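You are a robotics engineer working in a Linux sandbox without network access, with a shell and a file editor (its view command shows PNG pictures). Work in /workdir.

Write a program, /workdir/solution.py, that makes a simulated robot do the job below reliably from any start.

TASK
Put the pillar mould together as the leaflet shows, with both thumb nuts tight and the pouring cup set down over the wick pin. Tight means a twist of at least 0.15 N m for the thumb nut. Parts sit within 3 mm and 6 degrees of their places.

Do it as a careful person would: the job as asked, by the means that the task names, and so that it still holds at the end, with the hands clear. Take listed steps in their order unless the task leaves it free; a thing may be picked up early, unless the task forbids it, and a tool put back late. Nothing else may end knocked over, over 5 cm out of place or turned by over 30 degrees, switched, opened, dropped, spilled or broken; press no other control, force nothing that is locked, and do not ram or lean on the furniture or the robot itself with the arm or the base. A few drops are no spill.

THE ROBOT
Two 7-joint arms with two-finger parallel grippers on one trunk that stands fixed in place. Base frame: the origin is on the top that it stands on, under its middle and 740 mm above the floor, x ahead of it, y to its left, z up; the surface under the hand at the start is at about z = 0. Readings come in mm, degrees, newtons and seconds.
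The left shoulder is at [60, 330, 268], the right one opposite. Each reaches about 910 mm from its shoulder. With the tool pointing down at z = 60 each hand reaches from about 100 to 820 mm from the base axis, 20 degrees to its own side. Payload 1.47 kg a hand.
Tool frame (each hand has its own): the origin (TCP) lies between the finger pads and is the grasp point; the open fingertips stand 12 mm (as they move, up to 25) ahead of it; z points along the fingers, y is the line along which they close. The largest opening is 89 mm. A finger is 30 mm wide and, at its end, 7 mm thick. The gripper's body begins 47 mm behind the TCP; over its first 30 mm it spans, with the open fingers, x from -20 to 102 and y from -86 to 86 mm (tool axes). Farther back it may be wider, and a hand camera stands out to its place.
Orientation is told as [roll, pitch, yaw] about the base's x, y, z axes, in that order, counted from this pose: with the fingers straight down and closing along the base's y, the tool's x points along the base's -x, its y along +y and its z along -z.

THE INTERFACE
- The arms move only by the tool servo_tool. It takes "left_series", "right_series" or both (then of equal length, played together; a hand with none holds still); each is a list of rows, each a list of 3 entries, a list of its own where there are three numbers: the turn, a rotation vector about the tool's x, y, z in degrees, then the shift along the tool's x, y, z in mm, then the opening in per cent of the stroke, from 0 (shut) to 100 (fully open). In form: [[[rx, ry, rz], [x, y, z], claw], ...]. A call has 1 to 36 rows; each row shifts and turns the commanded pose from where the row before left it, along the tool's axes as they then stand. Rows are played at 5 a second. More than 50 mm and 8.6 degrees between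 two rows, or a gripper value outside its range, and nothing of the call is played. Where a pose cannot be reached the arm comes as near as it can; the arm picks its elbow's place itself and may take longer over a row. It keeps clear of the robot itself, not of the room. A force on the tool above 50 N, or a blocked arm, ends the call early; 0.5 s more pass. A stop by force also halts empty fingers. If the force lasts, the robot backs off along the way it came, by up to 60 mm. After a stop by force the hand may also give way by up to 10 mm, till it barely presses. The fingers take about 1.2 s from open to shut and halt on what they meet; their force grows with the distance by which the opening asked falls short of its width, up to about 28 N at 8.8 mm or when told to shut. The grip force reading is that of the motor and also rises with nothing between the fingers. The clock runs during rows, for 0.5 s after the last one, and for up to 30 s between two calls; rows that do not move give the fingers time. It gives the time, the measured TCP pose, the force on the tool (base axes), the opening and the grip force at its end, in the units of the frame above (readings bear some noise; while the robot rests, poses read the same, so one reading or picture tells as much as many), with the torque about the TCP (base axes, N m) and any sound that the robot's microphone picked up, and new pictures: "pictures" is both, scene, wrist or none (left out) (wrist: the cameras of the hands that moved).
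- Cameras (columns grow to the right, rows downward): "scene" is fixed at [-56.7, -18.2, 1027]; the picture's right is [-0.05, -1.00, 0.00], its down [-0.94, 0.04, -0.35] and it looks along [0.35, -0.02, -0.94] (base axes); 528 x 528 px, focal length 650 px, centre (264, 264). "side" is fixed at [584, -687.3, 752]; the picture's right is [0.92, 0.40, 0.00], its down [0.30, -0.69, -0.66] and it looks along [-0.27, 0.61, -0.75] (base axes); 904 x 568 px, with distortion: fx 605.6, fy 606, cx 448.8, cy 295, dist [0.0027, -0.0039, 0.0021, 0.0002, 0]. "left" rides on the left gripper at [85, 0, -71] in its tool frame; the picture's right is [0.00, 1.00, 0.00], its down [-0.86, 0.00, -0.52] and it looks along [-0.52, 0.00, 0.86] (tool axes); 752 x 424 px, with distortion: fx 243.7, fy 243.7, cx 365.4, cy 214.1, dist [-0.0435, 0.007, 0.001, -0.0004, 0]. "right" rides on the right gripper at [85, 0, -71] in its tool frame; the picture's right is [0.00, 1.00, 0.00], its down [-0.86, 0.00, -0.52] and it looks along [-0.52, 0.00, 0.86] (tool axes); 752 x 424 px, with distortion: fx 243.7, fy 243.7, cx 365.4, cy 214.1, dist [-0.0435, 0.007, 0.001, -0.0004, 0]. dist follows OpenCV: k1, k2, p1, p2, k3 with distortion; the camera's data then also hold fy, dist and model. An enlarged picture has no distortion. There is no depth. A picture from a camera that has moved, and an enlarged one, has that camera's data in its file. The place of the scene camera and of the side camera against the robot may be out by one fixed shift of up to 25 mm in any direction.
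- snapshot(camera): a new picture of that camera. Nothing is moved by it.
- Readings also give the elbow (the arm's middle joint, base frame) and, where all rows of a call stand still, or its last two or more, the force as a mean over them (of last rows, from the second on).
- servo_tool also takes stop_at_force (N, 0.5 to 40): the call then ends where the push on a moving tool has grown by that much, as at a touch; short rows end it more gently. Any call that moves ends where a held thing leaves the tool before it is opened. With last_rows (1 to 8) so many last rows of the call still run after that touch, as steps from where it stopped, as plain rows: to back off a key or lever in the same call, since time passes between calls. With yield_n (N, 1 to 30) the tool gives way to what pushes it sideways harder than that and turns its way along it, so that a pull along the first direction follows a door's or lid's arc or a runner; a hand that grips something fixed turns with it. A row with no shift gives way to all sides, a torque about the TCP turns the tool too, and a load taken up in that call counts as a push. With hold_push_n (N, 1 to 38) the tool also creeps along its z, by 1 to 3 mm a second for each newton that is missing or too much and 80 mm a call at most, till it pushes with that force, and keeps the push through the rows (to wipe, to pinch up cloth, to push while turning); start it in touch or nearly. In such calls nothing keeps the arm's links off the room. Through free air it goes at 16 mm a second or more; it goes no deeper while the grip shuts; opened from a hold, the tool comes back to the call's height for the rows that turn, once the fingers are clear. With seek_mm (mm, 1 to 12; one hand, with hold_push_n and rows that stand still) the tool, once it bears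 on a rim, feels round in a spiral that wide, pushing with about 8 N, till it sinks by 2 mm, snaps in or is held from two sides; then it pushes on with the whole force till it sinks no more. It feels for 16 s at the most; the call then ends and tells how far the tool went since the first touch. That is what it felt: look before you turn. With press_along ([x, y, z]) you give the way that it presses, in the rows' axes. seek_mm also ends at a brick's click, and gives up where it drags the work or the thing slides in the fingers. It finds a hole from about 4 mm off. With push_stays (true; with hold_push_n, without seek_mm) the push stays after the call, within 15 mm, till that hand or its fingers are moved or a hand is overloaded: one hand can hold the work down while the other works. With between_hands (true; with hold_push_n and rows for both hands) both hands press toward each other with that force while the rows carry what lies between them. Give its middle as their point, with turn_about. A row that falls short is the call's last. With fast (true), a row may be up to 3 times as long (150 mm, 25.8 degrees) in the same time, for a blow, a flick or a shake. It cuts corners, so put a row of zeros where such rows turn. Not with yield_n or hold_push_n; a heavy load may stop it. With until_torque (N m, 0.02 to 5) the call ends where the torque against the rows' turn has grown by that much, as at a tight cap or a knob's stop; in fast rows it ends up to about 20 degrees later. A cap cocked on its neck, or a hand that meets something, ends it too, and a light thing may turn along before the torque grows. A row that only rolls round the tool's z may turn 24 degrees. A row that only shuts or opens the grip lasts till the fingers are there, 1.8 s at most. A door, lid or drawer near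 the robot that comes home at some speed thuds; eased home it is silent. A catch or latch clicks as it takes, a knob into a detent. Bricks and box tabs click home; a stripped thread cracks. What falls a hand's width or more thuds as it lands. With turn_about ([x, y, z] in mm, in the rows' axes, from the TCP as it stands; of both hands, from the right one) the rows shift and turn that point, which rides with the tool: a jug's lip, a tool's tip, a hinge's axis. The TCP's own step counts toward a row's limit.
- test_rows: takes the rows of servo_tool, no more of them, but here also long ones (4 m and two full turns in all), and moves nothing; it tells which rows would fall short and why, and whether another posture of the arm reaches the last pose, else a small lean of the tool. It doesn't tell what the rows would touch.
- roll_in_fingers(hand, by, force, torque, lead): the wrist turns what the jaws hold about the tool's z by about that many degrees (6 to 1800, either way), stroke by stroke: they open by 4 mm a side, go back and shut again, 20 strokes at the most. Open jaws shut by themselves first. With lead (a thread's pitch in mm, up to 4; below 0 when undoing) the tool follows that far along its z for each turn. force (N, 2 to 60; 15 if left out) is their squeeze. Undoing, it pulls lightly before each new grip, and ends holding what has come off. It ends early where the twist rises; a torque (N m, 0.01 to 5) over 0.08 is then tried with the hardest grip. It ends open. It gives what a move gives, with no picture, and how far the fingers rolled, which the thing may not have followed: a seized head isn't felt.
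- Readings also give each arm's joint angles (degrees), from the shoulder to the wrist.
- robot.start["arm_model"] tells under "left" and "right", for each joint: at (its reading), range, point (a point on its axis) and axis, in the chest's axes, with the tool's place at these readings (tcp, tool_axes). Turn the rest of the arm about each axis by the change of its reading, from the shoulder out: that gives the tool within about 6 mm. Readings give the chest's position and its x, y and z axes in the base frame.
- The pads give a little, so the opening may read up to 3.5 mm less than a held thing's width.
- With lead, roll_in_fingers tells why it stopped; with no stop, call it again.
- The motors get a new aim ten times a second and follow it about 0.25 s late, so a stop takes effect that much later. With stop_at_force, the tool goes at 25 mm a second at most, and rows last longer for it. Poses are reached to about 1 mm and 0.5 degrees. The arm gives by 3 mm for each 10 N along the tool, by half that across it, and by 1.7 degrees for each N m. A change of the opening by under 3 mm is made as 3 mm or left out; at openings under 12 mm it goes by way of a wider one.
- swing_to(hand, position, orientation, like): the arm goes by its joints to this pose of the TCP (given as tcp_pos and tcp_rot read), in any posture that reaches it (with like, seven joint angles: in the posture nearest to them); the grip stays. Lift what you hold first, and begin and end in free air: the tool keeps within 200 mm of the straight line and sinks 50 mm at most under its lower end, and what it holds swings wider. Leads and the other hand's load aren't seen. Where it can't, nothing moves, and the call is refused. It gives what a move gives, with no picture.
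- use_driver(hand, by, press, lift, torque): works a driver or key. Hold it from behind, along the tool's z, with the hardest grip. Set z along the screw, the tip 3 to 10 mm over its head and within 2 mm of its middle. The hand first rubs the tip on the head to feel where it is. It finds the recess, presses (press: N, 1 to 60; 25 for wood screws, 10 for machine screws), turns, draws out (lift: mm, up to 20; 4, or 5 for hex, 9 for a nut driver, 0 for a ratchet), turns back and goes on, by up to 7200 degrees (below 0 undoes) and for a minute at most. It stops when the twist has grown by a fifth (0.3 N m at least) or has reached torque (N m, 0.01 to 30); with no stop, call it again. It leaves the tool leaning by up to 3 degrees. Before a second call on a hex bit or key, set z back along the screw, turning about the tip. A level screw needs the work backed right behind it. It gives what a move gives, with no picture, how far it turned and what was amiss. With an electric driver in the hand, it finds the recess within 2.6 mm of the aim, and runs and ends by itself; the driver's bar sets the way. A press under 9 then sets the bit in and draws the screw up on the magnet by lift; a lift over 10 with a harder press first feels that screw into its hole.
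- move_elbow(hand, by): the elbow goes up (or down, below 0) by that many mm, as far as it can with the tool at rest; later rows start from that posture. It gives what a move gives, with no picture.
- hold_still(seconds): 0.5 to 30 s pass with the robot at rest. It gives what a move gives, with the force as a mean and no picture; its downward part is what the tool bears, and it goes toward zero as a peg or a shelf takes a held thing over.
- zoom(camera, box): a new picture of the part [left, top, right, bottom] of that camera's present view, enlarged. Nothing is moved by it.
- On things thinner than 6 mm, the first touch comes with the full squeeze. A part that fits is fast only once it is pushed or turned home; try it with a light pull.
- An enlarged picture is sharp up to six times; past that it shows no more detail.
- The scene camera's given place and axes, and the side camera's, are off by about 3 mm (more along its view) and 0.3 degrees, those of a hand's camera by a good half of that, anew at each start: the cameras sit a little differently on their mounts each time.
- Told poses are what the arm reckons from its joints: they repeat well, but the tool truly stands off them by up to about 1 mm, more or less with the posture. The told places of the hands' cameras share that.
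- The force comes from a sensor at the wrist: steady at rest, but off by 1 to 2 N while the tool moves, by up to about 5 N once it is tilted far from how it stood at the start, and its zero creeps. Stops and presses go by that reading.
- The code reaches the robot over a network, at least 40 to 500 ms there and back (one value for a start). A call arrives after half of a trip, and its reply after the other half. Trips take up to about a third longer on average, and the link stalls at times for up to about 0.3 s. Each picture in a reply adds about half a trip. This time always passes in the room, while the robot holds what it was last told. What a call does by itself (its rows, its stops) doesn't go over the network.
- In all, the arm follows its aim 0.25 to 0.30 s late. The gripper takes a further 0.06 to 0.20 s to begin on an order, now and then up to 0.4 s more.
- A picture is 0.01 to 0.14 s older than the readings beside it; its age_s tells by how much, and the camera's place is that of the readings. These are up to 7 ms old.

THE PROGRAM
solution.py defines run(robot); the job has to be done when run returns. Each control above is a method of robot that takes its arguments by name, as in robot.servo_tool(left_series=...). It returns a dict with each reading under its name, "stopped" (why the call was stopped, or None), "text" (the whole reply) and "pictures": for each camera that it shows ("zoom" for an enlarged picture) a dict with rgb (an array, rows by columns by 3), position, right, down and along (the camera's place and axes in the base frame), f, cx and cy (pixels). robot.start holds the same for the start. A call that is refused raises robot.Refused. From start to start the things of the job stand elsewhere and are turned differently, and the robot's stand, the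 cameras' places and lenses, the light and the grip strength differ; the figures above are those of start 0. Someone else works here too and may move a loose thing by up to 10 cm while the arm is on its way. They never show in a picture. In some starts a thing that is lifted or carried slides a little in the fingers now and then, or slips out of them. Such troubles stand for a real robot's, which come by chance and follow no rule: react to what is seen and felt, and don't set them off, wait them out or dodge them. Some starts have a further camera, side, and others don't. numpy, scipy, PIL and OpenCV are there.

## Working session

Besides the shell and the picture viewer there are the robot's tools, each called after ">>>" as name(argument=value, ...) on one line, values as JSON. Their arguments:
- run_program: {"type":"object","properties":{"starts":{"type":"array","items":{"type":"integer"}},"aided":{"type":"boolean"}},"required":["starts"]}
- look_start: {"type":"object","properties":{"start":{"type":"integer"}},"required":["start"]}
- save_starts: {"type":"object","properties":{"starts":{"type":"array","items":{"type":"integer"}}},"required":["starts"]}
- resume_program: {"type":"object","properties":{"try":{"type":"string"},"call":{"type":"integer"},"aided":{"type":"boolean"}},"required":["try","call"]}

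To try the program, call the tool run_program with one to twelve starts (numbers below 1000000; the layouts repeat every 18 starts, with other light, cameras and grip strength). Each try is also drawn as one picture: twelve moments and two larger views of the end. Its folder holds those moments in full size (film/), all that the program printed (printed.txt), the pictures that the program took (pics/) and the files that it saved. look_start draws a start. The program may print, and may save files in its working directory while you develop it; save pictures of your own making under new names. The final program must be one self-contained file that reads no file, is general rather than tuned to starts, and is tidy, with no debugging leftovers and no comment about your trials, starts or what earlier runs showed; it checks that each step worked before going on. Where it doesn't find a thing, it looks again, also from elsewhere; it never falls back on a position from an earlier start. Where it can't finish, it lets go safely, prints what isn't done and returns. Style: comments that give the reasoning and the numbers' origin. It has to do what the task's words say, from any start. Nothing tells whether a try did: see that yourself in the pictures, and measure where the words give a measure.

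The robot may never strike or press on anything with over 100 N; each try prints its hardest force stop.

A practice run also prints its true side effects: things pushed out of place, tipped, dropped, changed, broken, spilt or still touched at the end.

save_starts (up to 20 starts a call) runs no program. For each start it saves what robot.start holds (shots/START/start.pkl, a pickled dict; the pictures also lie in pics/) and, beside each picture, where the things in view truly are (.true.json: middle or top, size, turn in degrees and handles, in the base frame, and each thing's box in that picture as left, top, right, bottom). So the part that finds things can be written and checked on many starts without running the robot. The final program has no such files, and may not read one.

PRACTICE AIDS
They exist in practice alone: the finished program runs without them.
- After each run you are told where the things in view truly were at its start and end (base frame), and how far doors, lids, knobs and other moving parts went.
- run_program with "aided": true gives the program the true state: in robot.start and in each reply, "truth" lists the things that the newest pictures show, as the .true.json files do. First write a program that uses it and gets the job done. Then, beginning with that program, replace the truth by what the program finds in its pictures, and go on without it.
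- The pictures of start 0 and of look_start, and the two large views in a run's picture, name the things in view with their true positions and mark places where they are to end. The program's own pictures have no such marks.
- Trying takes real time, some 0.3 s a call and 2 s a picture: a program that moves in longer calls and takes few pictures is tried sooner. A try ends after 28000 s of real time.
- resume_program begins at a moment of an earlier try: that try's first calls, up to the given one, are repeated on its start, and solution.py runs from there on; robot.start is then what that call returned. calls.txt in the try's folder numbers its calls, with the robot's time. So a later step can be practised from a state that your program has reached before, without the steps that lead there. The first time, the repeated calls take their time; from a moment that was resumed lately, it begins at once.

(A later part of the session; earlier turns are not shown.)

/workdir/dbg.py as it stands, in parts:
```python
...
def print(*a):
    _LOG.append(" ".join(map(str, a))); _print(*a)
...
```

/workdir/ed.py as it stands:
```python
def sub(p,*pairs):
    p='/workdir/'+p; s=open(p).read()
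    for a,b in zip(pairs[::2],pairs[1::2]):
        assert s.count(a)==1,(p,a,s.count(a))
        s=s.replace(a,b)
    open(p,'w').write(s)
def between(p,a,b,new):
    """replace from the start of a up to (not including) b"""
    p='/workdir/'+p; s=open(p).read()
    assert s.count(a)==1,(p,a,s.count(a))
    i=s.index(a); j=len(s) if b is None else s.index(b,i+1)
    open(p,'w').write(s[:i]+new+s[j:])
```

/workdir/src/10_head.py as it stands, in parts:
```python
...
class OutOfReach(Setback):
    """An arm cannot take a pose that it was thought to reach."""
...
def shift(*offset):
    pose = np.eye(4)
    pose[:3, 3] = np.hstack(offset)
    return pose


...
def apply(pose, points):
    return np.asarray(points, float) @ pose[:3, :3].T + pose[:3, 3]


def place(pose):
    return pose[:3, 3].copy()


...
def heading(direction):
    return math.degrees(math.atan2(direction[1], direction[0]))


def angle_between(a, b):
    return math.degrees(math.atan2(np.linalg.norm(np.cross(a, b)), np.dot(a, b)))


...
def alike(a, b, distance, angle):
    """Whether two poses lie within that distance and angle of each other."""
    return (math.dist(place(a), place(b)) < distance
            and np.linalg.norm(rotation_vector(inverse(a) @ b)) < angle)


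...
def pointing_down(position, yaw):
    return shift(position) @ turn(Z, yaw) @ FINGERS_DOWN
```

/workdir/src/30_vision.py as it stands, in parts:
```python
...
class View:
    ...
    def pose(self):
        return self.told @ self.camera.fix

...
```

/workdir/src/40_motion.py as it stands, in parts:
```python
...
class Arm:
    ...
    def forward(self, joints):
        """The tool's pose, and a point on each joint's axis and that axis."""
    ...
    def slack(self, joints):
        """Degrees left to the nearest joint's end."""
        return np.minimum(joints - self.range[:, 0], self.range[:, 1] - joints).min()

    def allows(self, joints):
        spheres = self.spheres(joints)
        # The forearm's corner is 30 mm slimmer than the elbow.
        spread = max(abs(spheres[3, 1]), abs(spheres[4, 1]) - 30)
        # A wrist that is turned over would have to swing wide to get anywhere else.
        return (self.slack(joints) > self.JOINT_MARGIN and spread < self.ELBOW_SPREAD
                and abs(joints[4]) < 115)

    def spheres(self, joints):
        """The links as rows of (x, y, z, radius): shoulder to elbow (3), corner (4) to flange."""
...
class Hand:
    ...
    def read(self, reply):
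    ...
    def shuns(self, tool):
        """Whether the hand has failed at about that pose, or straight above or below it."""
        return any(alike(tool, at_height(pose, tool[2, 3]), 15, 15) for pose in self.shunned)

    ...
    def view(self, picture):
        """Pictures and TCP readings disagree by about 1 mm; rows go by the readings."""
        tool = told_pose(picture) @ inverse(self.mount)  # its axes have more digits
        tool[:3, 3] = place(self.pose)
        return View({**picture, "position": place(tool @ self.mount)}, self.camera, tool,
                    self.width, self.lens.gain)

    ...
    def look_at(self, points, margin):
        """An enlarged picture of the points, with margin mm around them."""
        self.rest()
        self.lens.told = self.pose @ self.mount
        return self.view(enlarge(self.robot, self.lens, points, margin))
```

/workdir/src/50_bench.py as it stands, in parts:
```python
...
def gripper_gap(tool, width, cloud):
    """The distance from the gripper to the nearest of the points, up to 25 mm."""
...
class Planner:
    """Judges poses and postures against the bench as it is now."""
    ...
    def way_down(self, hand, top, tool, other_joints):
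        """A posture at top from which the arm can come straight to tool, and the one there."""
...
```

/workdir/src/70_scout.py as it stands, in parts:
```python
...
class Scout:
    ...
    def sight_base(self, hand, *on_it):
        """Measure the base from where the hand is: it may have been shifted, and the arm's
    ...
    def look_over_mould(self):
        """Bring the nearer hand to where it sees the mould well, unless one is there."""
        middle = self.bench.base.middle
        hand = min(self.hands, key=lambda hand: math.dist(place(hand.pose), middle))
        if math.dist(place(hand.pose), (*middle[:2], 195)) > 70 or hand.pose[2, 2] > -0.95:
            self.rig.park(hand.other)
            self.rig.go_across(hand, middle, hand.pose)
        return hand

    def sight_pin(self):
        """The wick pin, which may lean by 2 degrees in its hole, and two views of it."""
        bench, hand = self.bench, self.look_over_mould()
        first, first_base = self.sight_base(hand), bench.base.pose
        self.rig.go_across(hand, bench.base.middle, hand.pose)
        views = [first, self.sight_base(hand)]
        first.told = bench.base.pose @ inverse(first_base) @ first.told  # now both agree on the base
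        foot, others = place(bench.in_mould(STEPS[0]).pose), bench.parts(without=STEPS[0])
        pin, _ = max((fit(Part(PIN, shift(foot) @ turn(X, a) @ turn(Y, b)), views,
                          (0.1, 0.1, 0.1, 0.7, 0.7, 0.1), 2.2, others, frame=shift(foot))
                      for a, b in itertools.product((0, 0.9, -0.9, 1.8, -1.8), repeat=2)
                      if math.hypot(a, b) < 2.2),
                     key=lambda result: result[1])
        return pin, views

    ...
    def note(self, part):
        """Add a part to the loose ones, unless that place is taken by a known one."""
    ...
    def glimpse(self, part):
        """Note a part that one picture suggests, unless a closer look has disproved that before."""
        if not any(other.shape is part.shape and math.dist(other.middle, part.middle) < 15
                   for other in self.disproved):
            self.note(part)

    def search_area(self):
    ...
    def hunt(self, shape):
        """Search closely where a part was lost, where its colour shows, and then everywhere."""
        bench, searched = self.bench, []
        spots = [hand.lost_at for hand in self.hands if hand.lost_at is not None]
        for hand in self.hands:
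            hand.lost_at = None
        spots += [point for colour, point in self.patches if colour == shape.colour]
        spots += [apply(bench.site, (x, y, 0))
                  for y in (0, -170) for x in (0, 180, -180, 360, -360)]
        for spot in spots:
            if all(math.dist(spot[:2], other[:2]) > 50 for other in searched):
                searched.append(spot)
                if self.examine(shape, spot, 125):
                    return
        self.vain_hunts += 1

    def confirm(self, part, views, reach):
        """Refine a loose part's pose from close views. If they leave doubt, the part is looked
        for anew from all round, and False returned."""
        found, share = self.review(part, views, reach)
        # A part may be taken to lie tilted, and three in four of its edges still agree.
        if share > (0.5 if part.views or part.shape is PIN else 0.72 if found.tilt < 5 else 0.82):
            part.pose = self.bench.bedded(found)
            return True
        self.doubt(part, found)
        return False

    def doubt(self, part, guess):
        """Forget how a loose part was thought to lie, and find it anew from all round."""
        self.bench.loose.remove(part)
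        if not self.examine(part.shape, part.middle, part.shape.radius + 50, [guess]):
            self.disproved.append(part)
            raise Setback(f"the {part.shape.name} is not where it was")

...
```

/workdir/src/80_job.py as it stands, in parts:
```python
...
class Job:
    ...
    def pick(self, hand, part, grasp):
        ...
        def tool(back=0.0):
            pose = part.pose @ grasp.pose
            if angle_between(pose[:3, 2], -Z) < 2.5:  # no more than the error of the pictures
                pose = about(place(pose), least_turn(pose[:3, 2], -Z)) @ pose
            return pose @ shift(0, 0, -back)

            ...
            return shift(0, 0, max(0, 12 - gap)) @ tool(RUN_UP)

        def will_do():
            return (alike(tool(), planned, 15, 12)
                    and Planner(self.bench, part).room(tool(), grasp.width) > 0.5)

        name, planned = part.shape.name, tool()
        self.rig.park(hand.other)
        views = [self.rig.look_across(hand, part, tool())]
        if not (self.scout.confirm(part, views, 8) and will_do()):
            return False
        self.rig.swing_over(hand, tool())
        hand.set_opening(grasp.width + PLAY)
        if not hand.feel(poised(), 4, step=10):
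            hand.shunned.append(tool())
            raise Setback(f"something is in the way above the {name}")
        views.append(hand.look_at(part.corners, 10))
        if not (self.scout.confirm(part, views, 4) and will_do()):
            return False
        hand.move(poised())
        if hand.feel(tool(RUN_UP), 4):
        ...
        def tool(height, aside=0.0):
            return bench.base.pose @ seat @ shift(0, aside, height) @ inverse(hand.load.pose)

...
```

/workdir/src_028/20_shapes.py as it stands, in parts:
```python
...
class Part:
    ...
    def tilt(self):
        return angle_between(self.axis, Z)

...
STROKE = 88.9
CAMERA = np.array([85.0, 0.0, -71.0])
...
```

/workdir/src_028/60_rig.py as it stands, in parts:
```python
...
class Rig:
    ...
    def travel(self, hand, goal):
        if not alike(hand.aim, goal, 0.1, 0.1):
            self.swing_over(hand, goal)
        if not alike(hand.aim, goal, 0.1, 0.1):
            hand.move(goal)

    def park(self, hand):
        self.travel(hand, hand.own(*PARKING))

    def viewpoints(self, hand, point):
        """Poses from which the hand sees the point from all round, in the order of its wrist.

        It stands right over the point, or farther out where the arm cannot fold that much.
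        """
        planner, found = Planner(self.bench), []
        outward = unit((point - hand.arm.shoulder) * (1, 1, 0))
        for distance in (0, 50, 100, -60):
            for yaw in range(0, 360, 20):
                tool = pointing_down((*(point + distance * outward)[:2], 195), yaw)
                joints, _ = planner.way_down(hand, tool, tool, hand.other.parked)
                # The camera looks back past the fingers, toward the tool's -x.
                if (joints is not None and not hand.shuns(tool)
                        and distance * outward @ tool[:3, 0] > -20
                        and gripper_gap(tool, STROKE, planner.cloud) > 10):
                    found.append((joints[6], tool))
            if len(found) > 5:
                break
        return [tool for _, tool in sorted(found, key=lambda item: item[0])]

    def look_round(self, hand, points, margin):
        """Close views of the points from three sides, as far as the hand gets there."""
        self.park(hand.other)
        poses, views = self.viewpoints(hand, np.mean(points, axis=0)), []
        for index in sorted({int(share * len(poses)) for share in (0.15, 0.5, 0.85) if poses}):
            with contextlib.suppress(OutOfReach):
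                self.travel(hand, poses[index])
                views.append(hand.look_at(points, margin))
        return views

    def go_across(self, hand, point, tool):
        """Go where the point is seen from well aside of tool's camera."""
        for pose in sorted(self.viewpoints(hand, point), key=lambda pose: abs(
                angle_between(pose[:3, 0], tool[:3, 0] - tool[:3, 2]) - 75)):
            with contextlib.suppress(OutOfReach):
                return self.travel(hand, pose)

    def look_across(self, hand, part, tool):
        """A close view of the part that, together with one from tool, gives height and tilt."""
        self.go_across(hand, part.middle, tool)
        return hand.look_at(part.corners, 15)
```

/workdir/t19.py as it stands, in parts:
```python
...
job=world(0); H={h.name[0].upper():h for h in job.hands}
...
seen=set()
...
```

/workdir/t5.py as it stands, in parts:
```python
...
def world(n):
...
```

```bash
cd /workdir && cat >> t19.py <<'EOF'
print('--- cross-reach')
def row(k,q):
    h=H[k]; tool,pts,ax=h.arm.forward(np.array(q)); s=h.side
    p=place(tool)*(1,-s,1); cam=apply(tool,CAMERA)*(1,-s,1)
    sp=h.arm.spheres(np.array(q))[2:]; o=h.other.arm.spheres(h.other.parked)
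    gaps=np.linalg.norm(sp[:,None,:3]-o[:,:3],axis=2)-o[:,3]-sp[:,None,3]
    g=np.linalg.norm(sp[:,:2],axis=1)-sp[:,3]
    return p,f"{k} {np.array(q).astype(int)} p{p.round()} cam{cam.round()} lean{angle_between(tool[:3,2],-Z):.0f} armgap{gaps.min():.0f} col{gripper_gap(tool,STROKE,job.bench.columns[h]):.0f} pole{g.min():.0f}"
out=[];seen=set()
for tag,S in (('ok ',acc),('REF',ref)):
    for k in S:
        p,t=row(*k); key=(tag,k[0],tuple(np.round(np.array(k[1])/10)))
        if p[1]>100 and math.dist(p[:2],(60,330))<260 and key not in seen: seen.add(key); out.append((math.dist(p[:2],(60,330)),tag,t))
for o in sorted(out): print(round(o[0]),*o[1:])
print([ (k[0],np.array(k[1]).astype(int).tolist()) for k in acc if k[1][3]>148 and abs(k[1][2])>20])
EOF
python3 t19.py | sed -n '/cross-reach/,$p'
```

```text
--- cross-reach
140 ok  R [ 74  21   0  97  17  58 100] p[175. 250. 196.] cam[258. 193. 242.] lean15 armgap25 col24 pole93
146 ok  R [ 79  12   4  85  -1  83 123] p[131. 203. 332.] cam[196. 148. 404.] lean0 armgap-3 col25 pole49
146 ok  R [ 77  12   6  85  -1  83 143] p[132. 203. 333.] cam[175. 129. 403.] lean0 armgap-1 col25 pole51
146 ok  R [ 80  11   3  85  -1  83 143] p[131. 202. 342.] cam[172. 127. 412.] lean1 armgap1 col25 pole45
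148 ok  R [ 80  29   5  35  -3 116 123] p[134. 203. 472.] cam[199. 148. 544.] lean0 armgap24 col25 pole49
148 REF R [ 82  12   0  85   0  83 162] p[135. 202. 332.] cam[149. 119. 403.] lean0 armgap-0 col25 pole49
148 ok  R [ 80  12   2  85   0  83 102] p[136. 202. 332.] cam[216. 173. 403.] lean0 armgap2 col22 pole51
150 ok  R [ 77  12   6  85  -1  84 123] p[132. 198. 331.] cam[197. 145. 403.] lean1 armgap-1 col25 pole51
150 REF R [ 82  14   0 105   0  61 102] p[134. 200. 195.] cam[214. 171. 266.] lean0 armgap-16 col3 pole46
150 REF R [ 82  14   0 105   0  61 122] p[134. 200. 195.] cam[199. 145. 266.] lean0 armgap-16 col10 pole46
150 REF R [ 82  14   0 105   0  61 142] p[134. 200. 195.] cam[177. 126. 266.] lean0 armgap-16 col12 pole46
150 REF R [ 82  14   0 105   0  61 162] p[134. 200. 195.] cam[149. 116. 266.] lean0 armgap-16 col10 pole46
150 ok  R [ 68  40  14  67  -9  74 126] p[208. 306. 193.] cam[269. 246. 263.] lean0 armgap-9 col6 pole76
150 ok  R [ 79  29   8  35  -5 117 104] p[133. 198. 472.] cam[212. 170. 544.] lean1 armgap25 col25 pole50
151 ok  R [ 80  29   5  34  -3 117 143] p[134. 199. 477.] cam[176. 125. 548.] lean0 armgap28 col25 pole49
152 ok  R [ 79  29   7  34  -4 117 104] p[135. 198. 478.] cam[214. 168. 549.] lean0 armgap29 col25 pole52
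152 ok  R [ 79  29   7  34  -4 117 143] p[135. 198. 478.] cam[178. 125. 549.] lean0 armgap29 col25 pole52
152 ok  R [ 79  30   7  33  -4 118 123] p[136. 198. 473.] cam[201. 145. 545.] lean1 armgap26 col25 pole52
152 REF R [ 81  15   0 104   0  61 121] p[144. 203. 193.] cam[209. 148. 263.] lean0 armgap-13 col12 pole51
152 REF R [ 81  15   0 104   0  61 141] p[144. 203. 193.] cam[187. 129. 263.] lean0 armgap-13 col14 pole51
152 REF R [ 81  15   0 104   0  61 -99] p[144. 203. 193.] cam[ 59. 203. 264.] lean0 armgap-13 col0 pole51
154 ok  R [76 39  1 67 -1 74 57] p[212. 304. 196.] cam[291. 333. 268.] lean0 armgap-7 col12 pole59
155 ok  R [ 71  22   2  96  15  55 111] p[198. 261. 198.] cam[268. 188. 244.] lean15 armgap37 col25 pole101
155 ok  R [ 79  28   6  35  -4 116 123] p[141. 198. 482.] cam[205. 141. 553.] lean1 armgap33 col25 pole53
157 ok  R [ 77  16   2  79   0  85 159] p[167. 215. 336.] cam[182. 131. 407.] lean1 armgap17 col25 pole66
159 ok  R [ 74  16   6  79  -2  85 159] p[169. 214. 337.] cam[184. 131. 408.] lean0 armgap15 col25 pole67
161 ok  R [77 16  2 79 -1 85 79] p[171. 214. 336.] cam[256. 214. 408.] lean0 armgap16 col25 pole66
161 ok  L [76 20  2 96 -1 64 98] p[181. 224. 198.] cam[261. 196. 269.] lean0 armgap-3 col20 pole74
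164 ok  L [ 75  20   3  97  -1  64 138] p[180. 219. 191.] cam[224. 146. 263.] lean1 armgap-1 col22 pole75
164 ok  R [77 16  1 80  0 84 98] p[176. 214. 330.] cam[256. 184. 400.] lean0 armgap20 col25 pole69
167 REF R [ 78  18   0 100   0  63  78] p[174. 209. 190.] cam[260. 210. 261.] lean1 armgap1 col17 pole69
167 REF R [ 78  18   0 100   0  63  98] p[174. 209. 190.] cam[255. 181. 261.] lean1 armgap1 col25 pole69
167 REF R [ 78  18   0 100   0  63 158] p[174. 209. 190.] cam[189. 126. 262.] lean1 armgap1 col21 pole69
167 REF R [  78   18    0  100    0   63 -122] p[174. 209. 190.] cam[ 95. 181. 262.] lean1 armgap1 col1 pole69
167 REF L [  77   20    0   97    0   63 -103] p[187. 222. 192.] cam[102. 222. 263.] lean0 armgap4 col11 pole76
168 ok  R [ 74  16   5  80  -2  85 159] p[177. 209. 329.] cam[191. 127. 402.] lean1 armgap17 col25 pole71
168 REF L [  77   18    0   76    0   86 -103] p[187. 219. 337.] cam[102. 219. 408.] lean0 armgap15 col25 pole73
172 ok  R [ 75  24   1  91  -1  65 116] p[205. 238. 193.] cam[270. 184. 265.] lean0 armgap8 col25 pole83
174 ok  R [73 23  3 93 -1 64 47] p[204. 232. 190.] cam[279. 274. 261.] lean0 armgap13 col10 pole89
176 ok  R [75 26  0 88  0 66 62] p[214. 246. 193.] cam[297. 265. 264.] lean0 armgap14 col25 pole85
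176 ok  R [74 26  1 88  0 66 62] p[215. 246. 193.] cam[298. 264. 264.] lean0 armgap16 col25 pole87
179 ok  R [73 26  2 87 -1 66 -6] p[220. 250. 201.] cam[232. 333. 273.] lean1 armgap18 col7 pole90
179 ok  R [73 27  2 86 -1 67 35] p[220. 250. 196.] cam[285. 304. 267.] lean0 armgap18 col11 pole90
179 ok  R [73 27  2 86 -1 67 -5] p[220. 250. 196.] cam[234. 333. 267.] lean0 armgap18 col5 pole90
181 ok  R [ 75  21   0  95   0  63 135] p[209. 226. 197.] cam[251. 152. 267.] lean1 armgap20 col25 pole88
183 ok  L [ 72  38   3  69  -2  73 -86] p[240. 293. 194.] cam[159. 321. 265.] lean0 armgap23 col0 pole72
184 ok  R [ 76  14   1 105   0  61  96] p[180. 191. 195.] cam[261. 163. 265.] lean0 armgap20 col25 pole74
191 ok  R [73 22  1 94  0 64 44] p[219. 224. 193.] cam[293. 266. 264.] lean0 armgap30 col25 pole94
193 ok  R [ 73  23   1  92  -1  65 -26] p[224. 228. 196.] cam[208. 312. 267.] lean1 armgap29 col25 pole93
194 ok  L [ 72  34   1  76   0  70 -17] p[246. 274. 190.] cam[247. 359. 262.] lean1 armgap34 col21 pole81
195 ok  L [ 75  31  -3  81   2  68 -19] p[242. 261. 189.] cam[241. 346. 260.] lean0 armgap33 col24 pole81
195 ok  R [  72   47    3   53   -3   80 -125] p[255. 318. 200.] cam[174. 290. 270.] lean1 armgap7 col11 pole63
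197 ok  R [ 72  16   3 103  -1  61  75] p[204. 195. 190.] cam[289. 196. 262.] lean0 armgap33 col25 pole88
199 ok  L [72 38  1 70 -1 73 53] p[253. 284. 186.] cam[333. 314. 257.] lean1 armgap32 col25 pole74
199 ok  R [71 33  2 78 -1 70 63] p[247. 264. 187.] cam[331. 280. 257.] lean1 armgap35 col25 pole85
202 ok  R [ 74  16   0 102   0  62 134] p[210. 195. 196.] cam[253. 121. 267.] lean0 armgap39 col25 pole90
202 REF R [ 74  16   0 102   0  62 -86] p[210. 195. 196.] cam[130. 224. 267.] lean0 armgap39 col18 pole90
204 ok  L [ 70  27   3  86  -2  67 -87] p[244. 243. 196.] cam[163. 271. 266.] lean0 armgap41 col12 pole99
204 ok  R [ 72  33   0  78   0  70 117] p[252. 262. 187.] cam[313. 203. 258.] lean1 armgap40 col25 pole84
205 ok  R [  60   34   -3   81   38   93 -131] p[213. 194. 198.] cam[203. 193. 308.] lean45 armgap130 col25 pole125
205 ok  R [ 72  16   2 102  -1  62  54] p[213. 194. 196.] cam[293. 224. 268.] lean0 armgap41 col25 pole93
205 ok  R [ 71  16   3 102  -1  62  14] p[213. 194. 196.] cam[255. 268. 267.] lean0 armgap42 col25 pole94
205 ok  R [  70   16    4  102   -1   62 -166] p[214. 194. 196.] cam[172. 120. 267.] lean0 armgap43 col25 pole95
206 ok  R [ 65  41   4  65  13  71 -83] p[265. 313. 201.] cam[212. 346. 292.] lean15 armgap49 col25 pole95
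207 ok  R [  74   17   -1  100    0   62 -127] p[222. 202. 201.] cam[142. 172. 271.] lean1 armgap44 col25 pole94
207 REF R [  73   17    0  100    0   62 -107] p[223. 202. 201.] cam[137. 201. 272.] lean1 armgap45 col25 pole96
207 ok  R [ 74  18  -1 100   0  62 -16] p[222. 201. 191.] cam[223. 286. 262.] lean0 armgap43 col25 pole95
208 ok  R [  70   22    4   98  -11   47 -145] p[257. 263. 195.] cam[186. 191. 241.] lean15 armgap31 col25 pole100
209 ok  R [ 66  41   2  66  14  71 -84] p[267. 308. 192.] cam[214. 342. 282.] lean15 armgap55 col25 pole93
209 ok  R [ 75  17  -2 101   0  62 -17] p[221. 197. 194.] cam[220. 282. 265.] lean1 armgap44 col25 pole93
210 ok  R [ 70  29   2  84  -1  68 -66] p[251. 244. 189.] cam[189. 302. 259.] lean1 armgap46 col22 pole96
210 ok  R [ 70  34   2  75  -1  71 -28] p[261. 270. 197.] cam[246. 353. 268.] lean0 armgap33 col25 pole87
211 ok  R [  71    5    7  116   -1   59 -162] p[164. 146. 199.] cam[121.  72. 270.] lean0 armgap44 col25 pole63
212 ok  R [ 72   1   6  98   0  81 -42] p[161. 143. 336.] cam[118. 217. 408.] lean0 armgap63 col25 pole59
213 ok  R [ 71  13   3 107  -1  60 -16] p[208. 177. 191.] cam[207. 262. 262.] lean0 armgap48 col25 pole92
213 REF R [  77    6    0  116    0   58 -103] p[170. 148. 191.] cam[ 85. 148. 262.] lean0 armgap47 col25 pole67
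214 ok  R [  69    5    8  116   -1   58 -102] p[173. 148. 200.] cam[ 87. 148. 271.] lean1 armgap50 col25 pole69
214 ok  R [  69   28    3   85   -2   67 -128] p[255. 243. 193.] cam[175. 214. 264.] lean0 armgap50 col25 pole100
216 ok  R [ 68  34   4  75  -2  71 -93] p[267. 268. 197.] cam[185. 290. 269.] lean0 armgap34 col25 pole91
216 ok  R [ 74  -2   3 136  80   9  90] p[214. 179. 208.] cam[215.  69. 198.] lean45 armgap138 col25 pole62
216 ok  R [  75    5    2  117    0   58 -162] p[169. 143. 193.] cam[125.  70. 264.] lean0 armgap51 col25 pole66
217 ok  R [  76    5    1  117    0   58 -103] p[169. 143. 193.] cam[ 84. 143. 264.] lean0 armgap50 col25 pole66
217 ok  R [55 34  2 73 35 99 54] p[229. 195. 248.] cam[339. 195. 239.] lean44 armgap112 col25 pole138
217 REF R [ 77   5   0 117   0  58 -43] p[169. 143. 193.] cam[126. 216. 264.] lean0 armgap50 col25 pole66
217 ok  R [  71    6    6  117    0   58 -103] p[168. 142. 185.] cam[ 84. 143. 257.] lean1 armgap50 col25 pole69
218 ok  R [72 20 -1 96  1 63 98] p[243. 212. 200.] cam[318. 171. 270.] lean1 armgap58 col25 pole105
220 ok  R [ 70  33   1  76  -1  70 132] p[270. 267. 202.] cam[311. 192. 272.] lean1 armgap33 col25 pole89
220 REF R [ 84  13   0 115 -58  52 110] p[242. 207. 200.] cam[252. 208. 310.] lean45 armgap-15 col22 pole34
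220 REF R [ 84  13   0 115 -58  52 -70] p[242. 207. 200.] cam[134. 184. 190.] lean45 armgap-15 col23 pole34
221 ok  R [55 35  1 73 36 98 53] p[237. 198. 239.] cam[347. 197. 230.] lean45 armgap120 col25 pole139
221 ok  R [ 69  34   2  74  -1  71 -28] p[273. 271. 204.] cam[260. 353. 277.] lean1 armgap29 col25 pole90
223 ok  R [ 74   7   8 119 -39  50 -86] p[219. 174. 197.] cam[113. 151. 217.] lean30 armgap15 col25 pole41
223 ok  R [  54   38    3   76   34   94 -130] p[237. 195. 189.] cam[227. 195. 299.] lean45 armgap144 col25 pole140
223 ok  R [ 72  31   1  84 -10  52  34] p[281. 302. 196.] cam[326. 347. 287.] lean15 armgap32 col25 pole87
223 ok  R [68 16  4 97 -2 66 73] p[239. 198. 228.] cam[323. 196. 300.] lean1 armgap62 col25 pole107
224 ok  R [ 79  13   0 111 -37  49  90] p[248. 209. 202.] cam[286. 216. 306.] lean30 armgap-2 col25 pole62
225 ok  L [ 73  23  -3  92   1  65 -20] p[255. 218. 196.] cam[255. 304. 267.] lean0 armgap62 col25 pole103
225 ok  R [ 72  17  -1 100   0  62  72] p[241. 196. 201.] cam[325. 194. 273.] lean1 armgap63 col25 pole106
227 ok  L [ 69  18   2 100   0  63  50] p[239. 191. 190.] cam[320. 222. 259.] lean1 armgap63 col25 pole111
228 ok  R [ 73   8   8 118 -39  50 -85] p[229. 177. 196.] cam[122. 156. 215.] lean30 armgap13 col25 pole49
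228 ok  R [ 76   8   5 118 -39  50 -86] p[229. 176. 196.] cam[122. 155. 215.] lean30 armgap12 col25 pole47
229 ok  L [ 67  18   4 100  -1  62 -89] p[244. 194. 192.] cam[164. 223. 263.] lean0 armgap65 col25 pole114
230 ok  R [  53   33    2   83   38   88 -126] p[247. 196. 198.] cam[236. 198. 308.] lean45 armgap165 col25 pole146
232 ok  R [ 70  -4   6 139  87  10 -97] p[215. 158. 197.] cam[214. 168. 307.] lean45 armgap155 col25 pole64
232 ok  R [ 73  13  -2 107   1  60  34] p[229. 171. 191.] cam[298. 221. 262.] lean0 armgap68 col25 pole102
232 ok  R [ 69  14   2 105   0  61 -29] p[234. 176. 195.] cam[220. 259. 266.] lean0 armgap70 col25 pole107
233 ok  R [ 68  36   2  72  -1  72 -30] p[285. 270. 196.] cam[270. 353. 267.] lean0 armgap33 col25 pole90
234 REF R [ 74  21  15 107 110 -35 -84] p[266. 217. 209.] cam[273. 222. 320.] lean46 armgap2 col25 pole31
235 ok  R [ 69  14   2 106   0  61 -29] p[232. 170. 188.] cam[218. 255. 258.] lean1 armgap68 col25 pole107
235 ok  R [ 70  51   0  47   0  82 -30] p[295. 315. 194.] cam[280. 399. 265.] lean0 armgap11 col25 pole72
236 ok  R [68 21  2 96 -1 64 31] p[257. 201. 188.] cam[323. 256. 258.] lean1 armgap68 col25 pole115
237 ok  L [  64   28    1   89   24  102 -149] p[151. 112. 197.] cam[143. 107. 307.] lean46 armgap72 col25 pole115
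237 ok  L [ 69  54   2  42  -1  84 -20] p[297. 321. 192.] cam[297. 406. 264.] lean1 armgap12 col25 pole73
237 ok  L [ 69  50   2  49  -2  81 -89] p[297. 313. 192.] cam[217. 342. 263.] lean0 armgap14 col25 pole75
241 ok  L [  66   -2   12  125    0   57 -122] p[154. 108. 194.] cam[ 73.  79. 264.] lean0 armgap73 col25 pole56
242 ok  L [ 69  55   2  40  -2  85 -19] p[302. 321. 194.] cam[302. 406. 264.] lean0 armgap10 col25 pole73
242 ok  L [ 68  43   2  61  -2  76 -90] p[299. 291. 192.] cam[218. 321. 262.] lean1 armgap24 col25 pole83
243 ok  R [ 66  24   3  91  -1  65 -52] p[274. 216. 193.] cam[230. 288. 265.] lean0 armgap72 col25 pole116
243 ok  R [67 23  2 93 -1 64 84] p[272. 211. 190.] cam[354. 189. 261.] lean0 armgap76 col25 pole117
244 ok  L [ 64  14   6 105  -1  61 -19] p[246. 172. 195.] cam[247. 257. 267.] lean1 armgap81 col25 pole118
245 ok  R [ 78  10   4 119 -60  51 -70] p[258. 186. 200.] cam[150. 163. 190.] lean45 armgap6 col25 pole43
245 ok  R [ 70  17  -1 101   0  62 -52] p[257. 184. 194.] cam[213. 257. 265.] lean0 armgap79 col25 pole117
247 ok  R [69 35 -1 73  0 71 17] p[299. 265. 201.] cam[351. 330. 273.] lean1 armgap35 col25 pole91
248 ok  L [68 43  1 60 -1 77 50] p[304. 289. 198.] cam[384. 317. 269.] lean0 armgap21 col25 pole84
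248 ok  R [ 67  37   2  71  -2  73 -51] p[299. 263. 190.] cam[256. 338. 260.] lean1 armgap37 col25 pole93
248 ok  R [ 68  24   0  90   0  66 -32] p[280. 215. 199.] cam[265. 298. 270.] lean0 armgap69 col25 pole114
249 ok  R [ 67  24   1  90   0  66 -52] p[280. 215. 199.] cam[238. 288. 271.] lean0 armgap69 col25 pole115
250 ok  L [ 70  14  -1 105   0  61 -21] p[252. 170. 194.] cam[251. 255. 265.] lean0 armgap84 col25 pole114
251 ok  R [  66    4    6  118    0   58 -122] p[208. 127. 194.] cam[126. 106. 266.] lean0 armgap87 col25 pole95
252 ok  L [ 66  28   2  84  -1  68 -72] p[292. 231. 199.] cam[226. 285. 270.] lean0 armgap57 col25 pole109
252 ok  R [ 81  16  -2 112 -59  49 106] p[285. 216. 196.] cam[294. 218. 307.] lean45 armgap-15 col23 pole59
252 ok  R [ 66  24   2  91  -1  65 -12] p[283. 212. 193.] cam[297. 296. 264.] lean0 armgap74 col25 pole117
253 ok  R [ 67  13   2 106  -1  60  90] p[254. 168. 198.] cam[333. 137. 270.] lean1 armgap89 col25 pole117
254 ok  R [ 70   3   2 119   0  58 -48] p[207. 122. 195.] cam[164. 196. 267.] lean0 armgap89 col25 pole92
255 ok  R [ 66   2   6 120   0  57 -31] p[206. 121. 198.] cam[187. 203. 270.] lean1 armgap92 col25 pole92
255 ok  R [ 74  17   1 107 -37  48 -94] p[289. 217. 194.] cam[182. 194. 213.] lean30 armgap9 col25 pole86
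256 ok  L [ 65  14   4 105  -2  61 -19] p[257. 167. 195.] cam[258. 253. 265.] lean1 armgap88 col25 pole120
256 ok  R [ 58   3  14 119  -1  58  -7] p[209. 121. 196.] cam[224. 205. 267.] lean0 armgap91 col25 pole95
256 ok  R [ 65  12   4 108  -1  60  29] p[250. 158. 193.] cam[315. 213. 264.] lean0 armgap90 col25 pole119
256 ok  R [ 79  16   0 112 -59  50 -74] p[288. 212. 195.] cam[180. 189. 185.] lean45 armgap-14 col23 pole62
259 ok  L [ 66  27   1  87   0  67 -23] p[293. 218. 189.] cam[294. 304. 258.] lean1 armgap71 col25 pole111
259 ok  R [ 65   5   5 116   0  58 -70] p[228. 132. 200.] cam[163. 185. 272.] lean1 armgap98 col25 pole108
260 ok  L [ 67  17  -2 105   9  45 -30] p[295. 220. 195.] cam[296. 284. 285.] lean15 armgap112 col25 pole132
[('L', [-38, -48, 35, 155, 27, 69, 156]), ('R', [-49, -56, 33, 159, 28, 74, 53]), ('R', [-20, -47, 35, 154, 26, 69, 155]), ('R', [-49, -57, 34, 159, 29, 74, 53]), ('R', [25, -40, 35, 151, 24, 65, 83]), ('R', [-51, -58, 36, 159, 31, 75, 51]), ('R', [-22, -38, 36, 150, 23, 64, 157]), ('L', [-40, -42, 35, 153, 25, 66, 157]), ('L', [-39, -48, 35, 155, 27, 69, 156]), ('R', [-49, -56, 34, 159, 28, 74, 53]), ('L', [32, -36, 36, 149, 22, 64, -108]), ('L', [34, -35, 34, 149, 21, 63, -7]), ('L', [33, -36, 35, 149, 22, 63, 73]), ('R', [34, -40, 33, 152, 23, 65, -110]), ('R', [32, -41, 34, 152, 24, 66, -11]), ('R', [31, -41, 35, 152, 24, 66, 68]), ('L', [32, -36, 36, 149, 23, 64, -108]), ('L', [33, -36, 35, 149, 22, 63, 72]), ('R', [33, -40, 33, 152, 23, 65, -110]), ('L', [34, -35, 35, 149, 21, 63, -7]), ('L', [33, -36, 36, 149, 22, 64, 73]), ('R', [31, -41, 35, 152, 25, 66, 68]), ('L', [12, -45, 36, 153, 27, 68, -111]), ('L', [14, -44, 34, 154, 25, 68, 10]), ('L', [13, -45, 35, 154, 26, 68, 109]), ('L', [13, -46, 36, 154, 27, 68, -111]), ('L', [14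, -45, 34, 154, 25, 68, 10]), ('L', [32, -36, 36, 149, 22, 64, 72]), ('R', [31, -41, 35, 152, 24, 66, -12]), ('L', [33, -36, 35, 149, 22, 64, 73]), ('R', [30, -41, 36, 152, 25, 66, 68]), ('L', [-6, -79, 34, 165, 33, 92, 2]), ('L', [-8, -80, 35, 164, 34, 93, 121]), ('L', [26, -43, 33, 154, 24, 66, -119]), ('L', [23, -44, 35, 153, 25, 68, -1]), ('L', [22, -44, 36, 153, 26, 68, 119]), ('R', [18, -51, 37, 156, 29, 72, -128]), ('R', [21, -49, 34, 156, 27, 70, -5]), ('R', [19, -50, 35, 156, 28, 71, 114]), ('R', [9, -53, 34, 162, 56, 62, 98]), ('L', [-8, -80, 35, 164, 34, 93, 21])]
```

```bash
cd /workdir && cat > e.py <<'EOF'
from ed import *
between('src/60_rig.py','    def viewpoints(self',None,'''    def viewpoints(self, hand, point):
        """Poses from which the hand sees the point from all round, in the order of its wrist.

        The camera looks back past the fingers, toward the tool's -x. So where the hand
        cannot stand right over the point, it backs off along +x.
        """
        planner, found = Planner(self.bench), []
        for yaw in range(0, 360, 20):
            for back in (0, 60, 120):
                tool = pointing_down((*point[:2], 195), yaw) @ shift(back, 0, 0)
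                joints, _ = planner.way_down(hand, tool, tool, hand.other.parked)
                if (joints is not None and not hand.shuns(tool)
                        and gripper_gap(tool, STROKE, planner.cloud) > 10):
                    found.append((joints[6], tool))
                    break
        return [tool for _, tool in sorted(found, key=lambda item: item[0])]

    def take_viewpoint(self, hand, point, choose):
        """Go to the viewpoint that choose picks from those left; False if the hand gets to none."""
        for _ in range(4):
            poses = self.viewpoints(hand, point)
            if poses:
                self.park(hand.other)
                with contextlib.suppress(OutOfReach):
                    self.travel(hand, choose(poses))
                    return True
        return False

    def look_round(self, hand, points, margin):
        """Close views of the points from three sides, as far as the hand gets there."""
        views = []
        for share in (0.15, 0.5, 0.85):
            if (self.take_viewpoint(hand, np.mean(points, axis=0),
                                    lambda poses: poses[int(share * len(poses))])
                    and not any(alike(view.tool, hand.pose, 10, 10) for view in views)):
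                views.append(hand.look_at(points, margin))
        return views

    def go_across(self, hand, point, tool):
        """Bring the hand, or else the other, to where it sees the point from well aside of
        tool's camera. Returns the hand that got there."""
        def unsuited(pose):
            return (abs(angle_between(pose[:3, 0], tool[:3, 0] - tool[:3, 2]) - 75)
                    + math.dist(place(pose)[:2], point[:2]) / 3)

        for looker in (hand, hand.other):
            if self.take_viewpoint(looker, point, lambda poses: min(poses, key=unsuited)):
                return looker
        raise OutOfReach("neither hand gets to a place from which to look")

    def look_across(self, hand, part, tool):
        """A close view of the part that, together with one from tool, gives height and tilt."""
        return self.go_across(hand, part.middle, tool).look_at(part.corners, 15)
''')
sub('src/40_motion.py','''        # A wrist that is turned over would have to swing wide to get anywhere else.
        return (self.slack(joints) > self.JOINT_MARGIN and spread < self.ELBOW_SPREAD
                and abs(joints[4]) < 115)
''','''        # A wrist that is turned over would have to swing wide to get anywhere else, and an
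        # upper arm that lies back level folds the gripper into the shoulder.
        return (self.slack(joints) > self.JOINT_MARGIN and spread < self.ELBOW_SPREAD
                and abs(joints[4]) < 115 and joints[1] > -85)
''')
sub('src/70_scout.py','''            self.rig.park(hand.other)
            self.rig.go_across(hand, middle, hand.pose)
        return hand
''','''            return self.rig.go_across(hand, middle, hand.pose)
        return hand
''','''        self.rig.go_across(hand, bench.base.middle, hand.pose)
        views = [first, self.sight_base(hand)]
''','''        views = [first, self.sight_base(self.rig.go_across(hand, bench.base.middle, hand.pose))]
''','''        if not any(other.shape is part.shape and math.dist(other.middle, part.middle) < 15
                   for other in self.disproved):
            self.note(part)
''','''        if any(other.shape is part.shape and math.dist(other.middle, part.middle) < 15
               for other in self.disproved):
            self.patches.append((part.shape.colour, part.middle))
        else:
            self.note(part)
''','''        self.vain_hunts += 1
''','''        self.vain_hunts += 1
        self.disproved.clear()
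''','''        self.doubt(part, found)
        return False
''','''        if part.views:  # it was made out well before, so the viewpoint may be at fault
            for hand in self.hands:
                hand.shunned.append(views[-1].tool)
        self.doubt(part, found)
        return False
''')
sub('src/80_job.py','''        self.rig.park(hand.other)
        views = [self.rig.look_across(hand, part, tool())]
        if not (self.scout.confirm(part, views, 8) and will_do()):
            return False
''','''        views = [self.rig.look_across(hand, part, tool())]
        if not (self.scout.confirm(part, views, 8) and will_do()):
            return False
        self.rig.park(hand.other)
''')
EOF
python3 e.py && ./build.sh && cat > t20.py <<'EOF'
exec(open('/workdir/t5.py').read().split("if __name__")[0])
job=world(4)
for p in [(363,80,60),(313,-120,60),(158,262,11),(100,0,10),(540,-253,10),(520,100,10),(60,150,10),(-82,-2,10),(700,400,0)]:
  for h in job.hands:
    t=time.process_time(); V=job.rig.viewpoints(h,np.array(p,float))
    print(p,h.name[0],' '.join(f"{heading(v[:3,0]):.0f}"+"+"*round(math.dist(place(v)[:2],p[:2])/60) for v in V),f"{time.process_time()-t:.1f}s")
EOF
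python3 t20.py
```

```text
2549 lines
(363, 80, 60) r -140 -160 180 160 140 120 100 80 60 40 20 -0 -20 -40 -60 -80 -100 -120++ 0.1s
(363, 80, 60) l 160 180 -160 -140 -120 -100 -80 -60 -40 -20 -0 20 40 60 80 100 120 140+ 0.1s
(313, -120, 60) r -160 180 160 140 120 100 80 60 40 20 -0 -20 -40 -60 -80 -100 -120 -140 0.1s
(313, -120, 60) l 140 160 180 -160 -140 -120 -100 -80 -60 -40 -20 -0 20 40 60 80 100 0.1s
(158, 262, 11) r -120++ 20+ -0+ -20+ -40+ -60+ -80+ 0.1s
(158, 262, 11) l -60+ -80++ -40+ -20+ -0+ 20+ 60++ 40+ 0.5s
(100, 0, 10) r 80+ 60+ 40+ 20+ -0+ -20+ -40+ -60++ 0.4s
(100, 0, 10) l -80+ -60+ -40+ -20+ -0+ 20+ 40+ 60++ 0.4s
(540, -253, 10) r 180+ 160 140 120 100 80 60 40 20 -0 -20 -40 -60 -80 -100 -120 -140 -160 0.1s
(540, -253, 10) l 140++ 160++ 180++ 80++ 100++ 120++ 0.1s
(520, 100, 10) r -140 -160 180 160 140 120 100 80 60 40 20 -0 -20 -40 -60 -80 -100 -120 0.1s
(520, 100, 10) l 160++ 180 -160 -140 -120 -100 -80 -60 -40 -20 -0 20 40 60 80 100 120 140 0.1s
(60, 150, 10) r 20++ -0+ -20+ -40+ -60++ 0.4s
(60, 150, 10) l -40++ -20++ -0++ 20++ 0.5s
(-82, -2, 10) r -80++ -120+ -140+ -160+ 180+ 160+ 140++ 0.5s
(-82, -2, 10) l 80++ 120+ 140+ 160+ 180+ -160+ -140++ 0.5s
(700, 400, 0) r  0.0s
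(700, 400, 0) l -160 -140 -120 -60 -40 20 40 60 80 100 120 140 160+ 180+ 0.1s
```

```bash
cd /workdir; ls shots | head -30
```

```text
0
1
10
11
12
13
14
15
16
17
2
3
4
5
6
7
8
9
```

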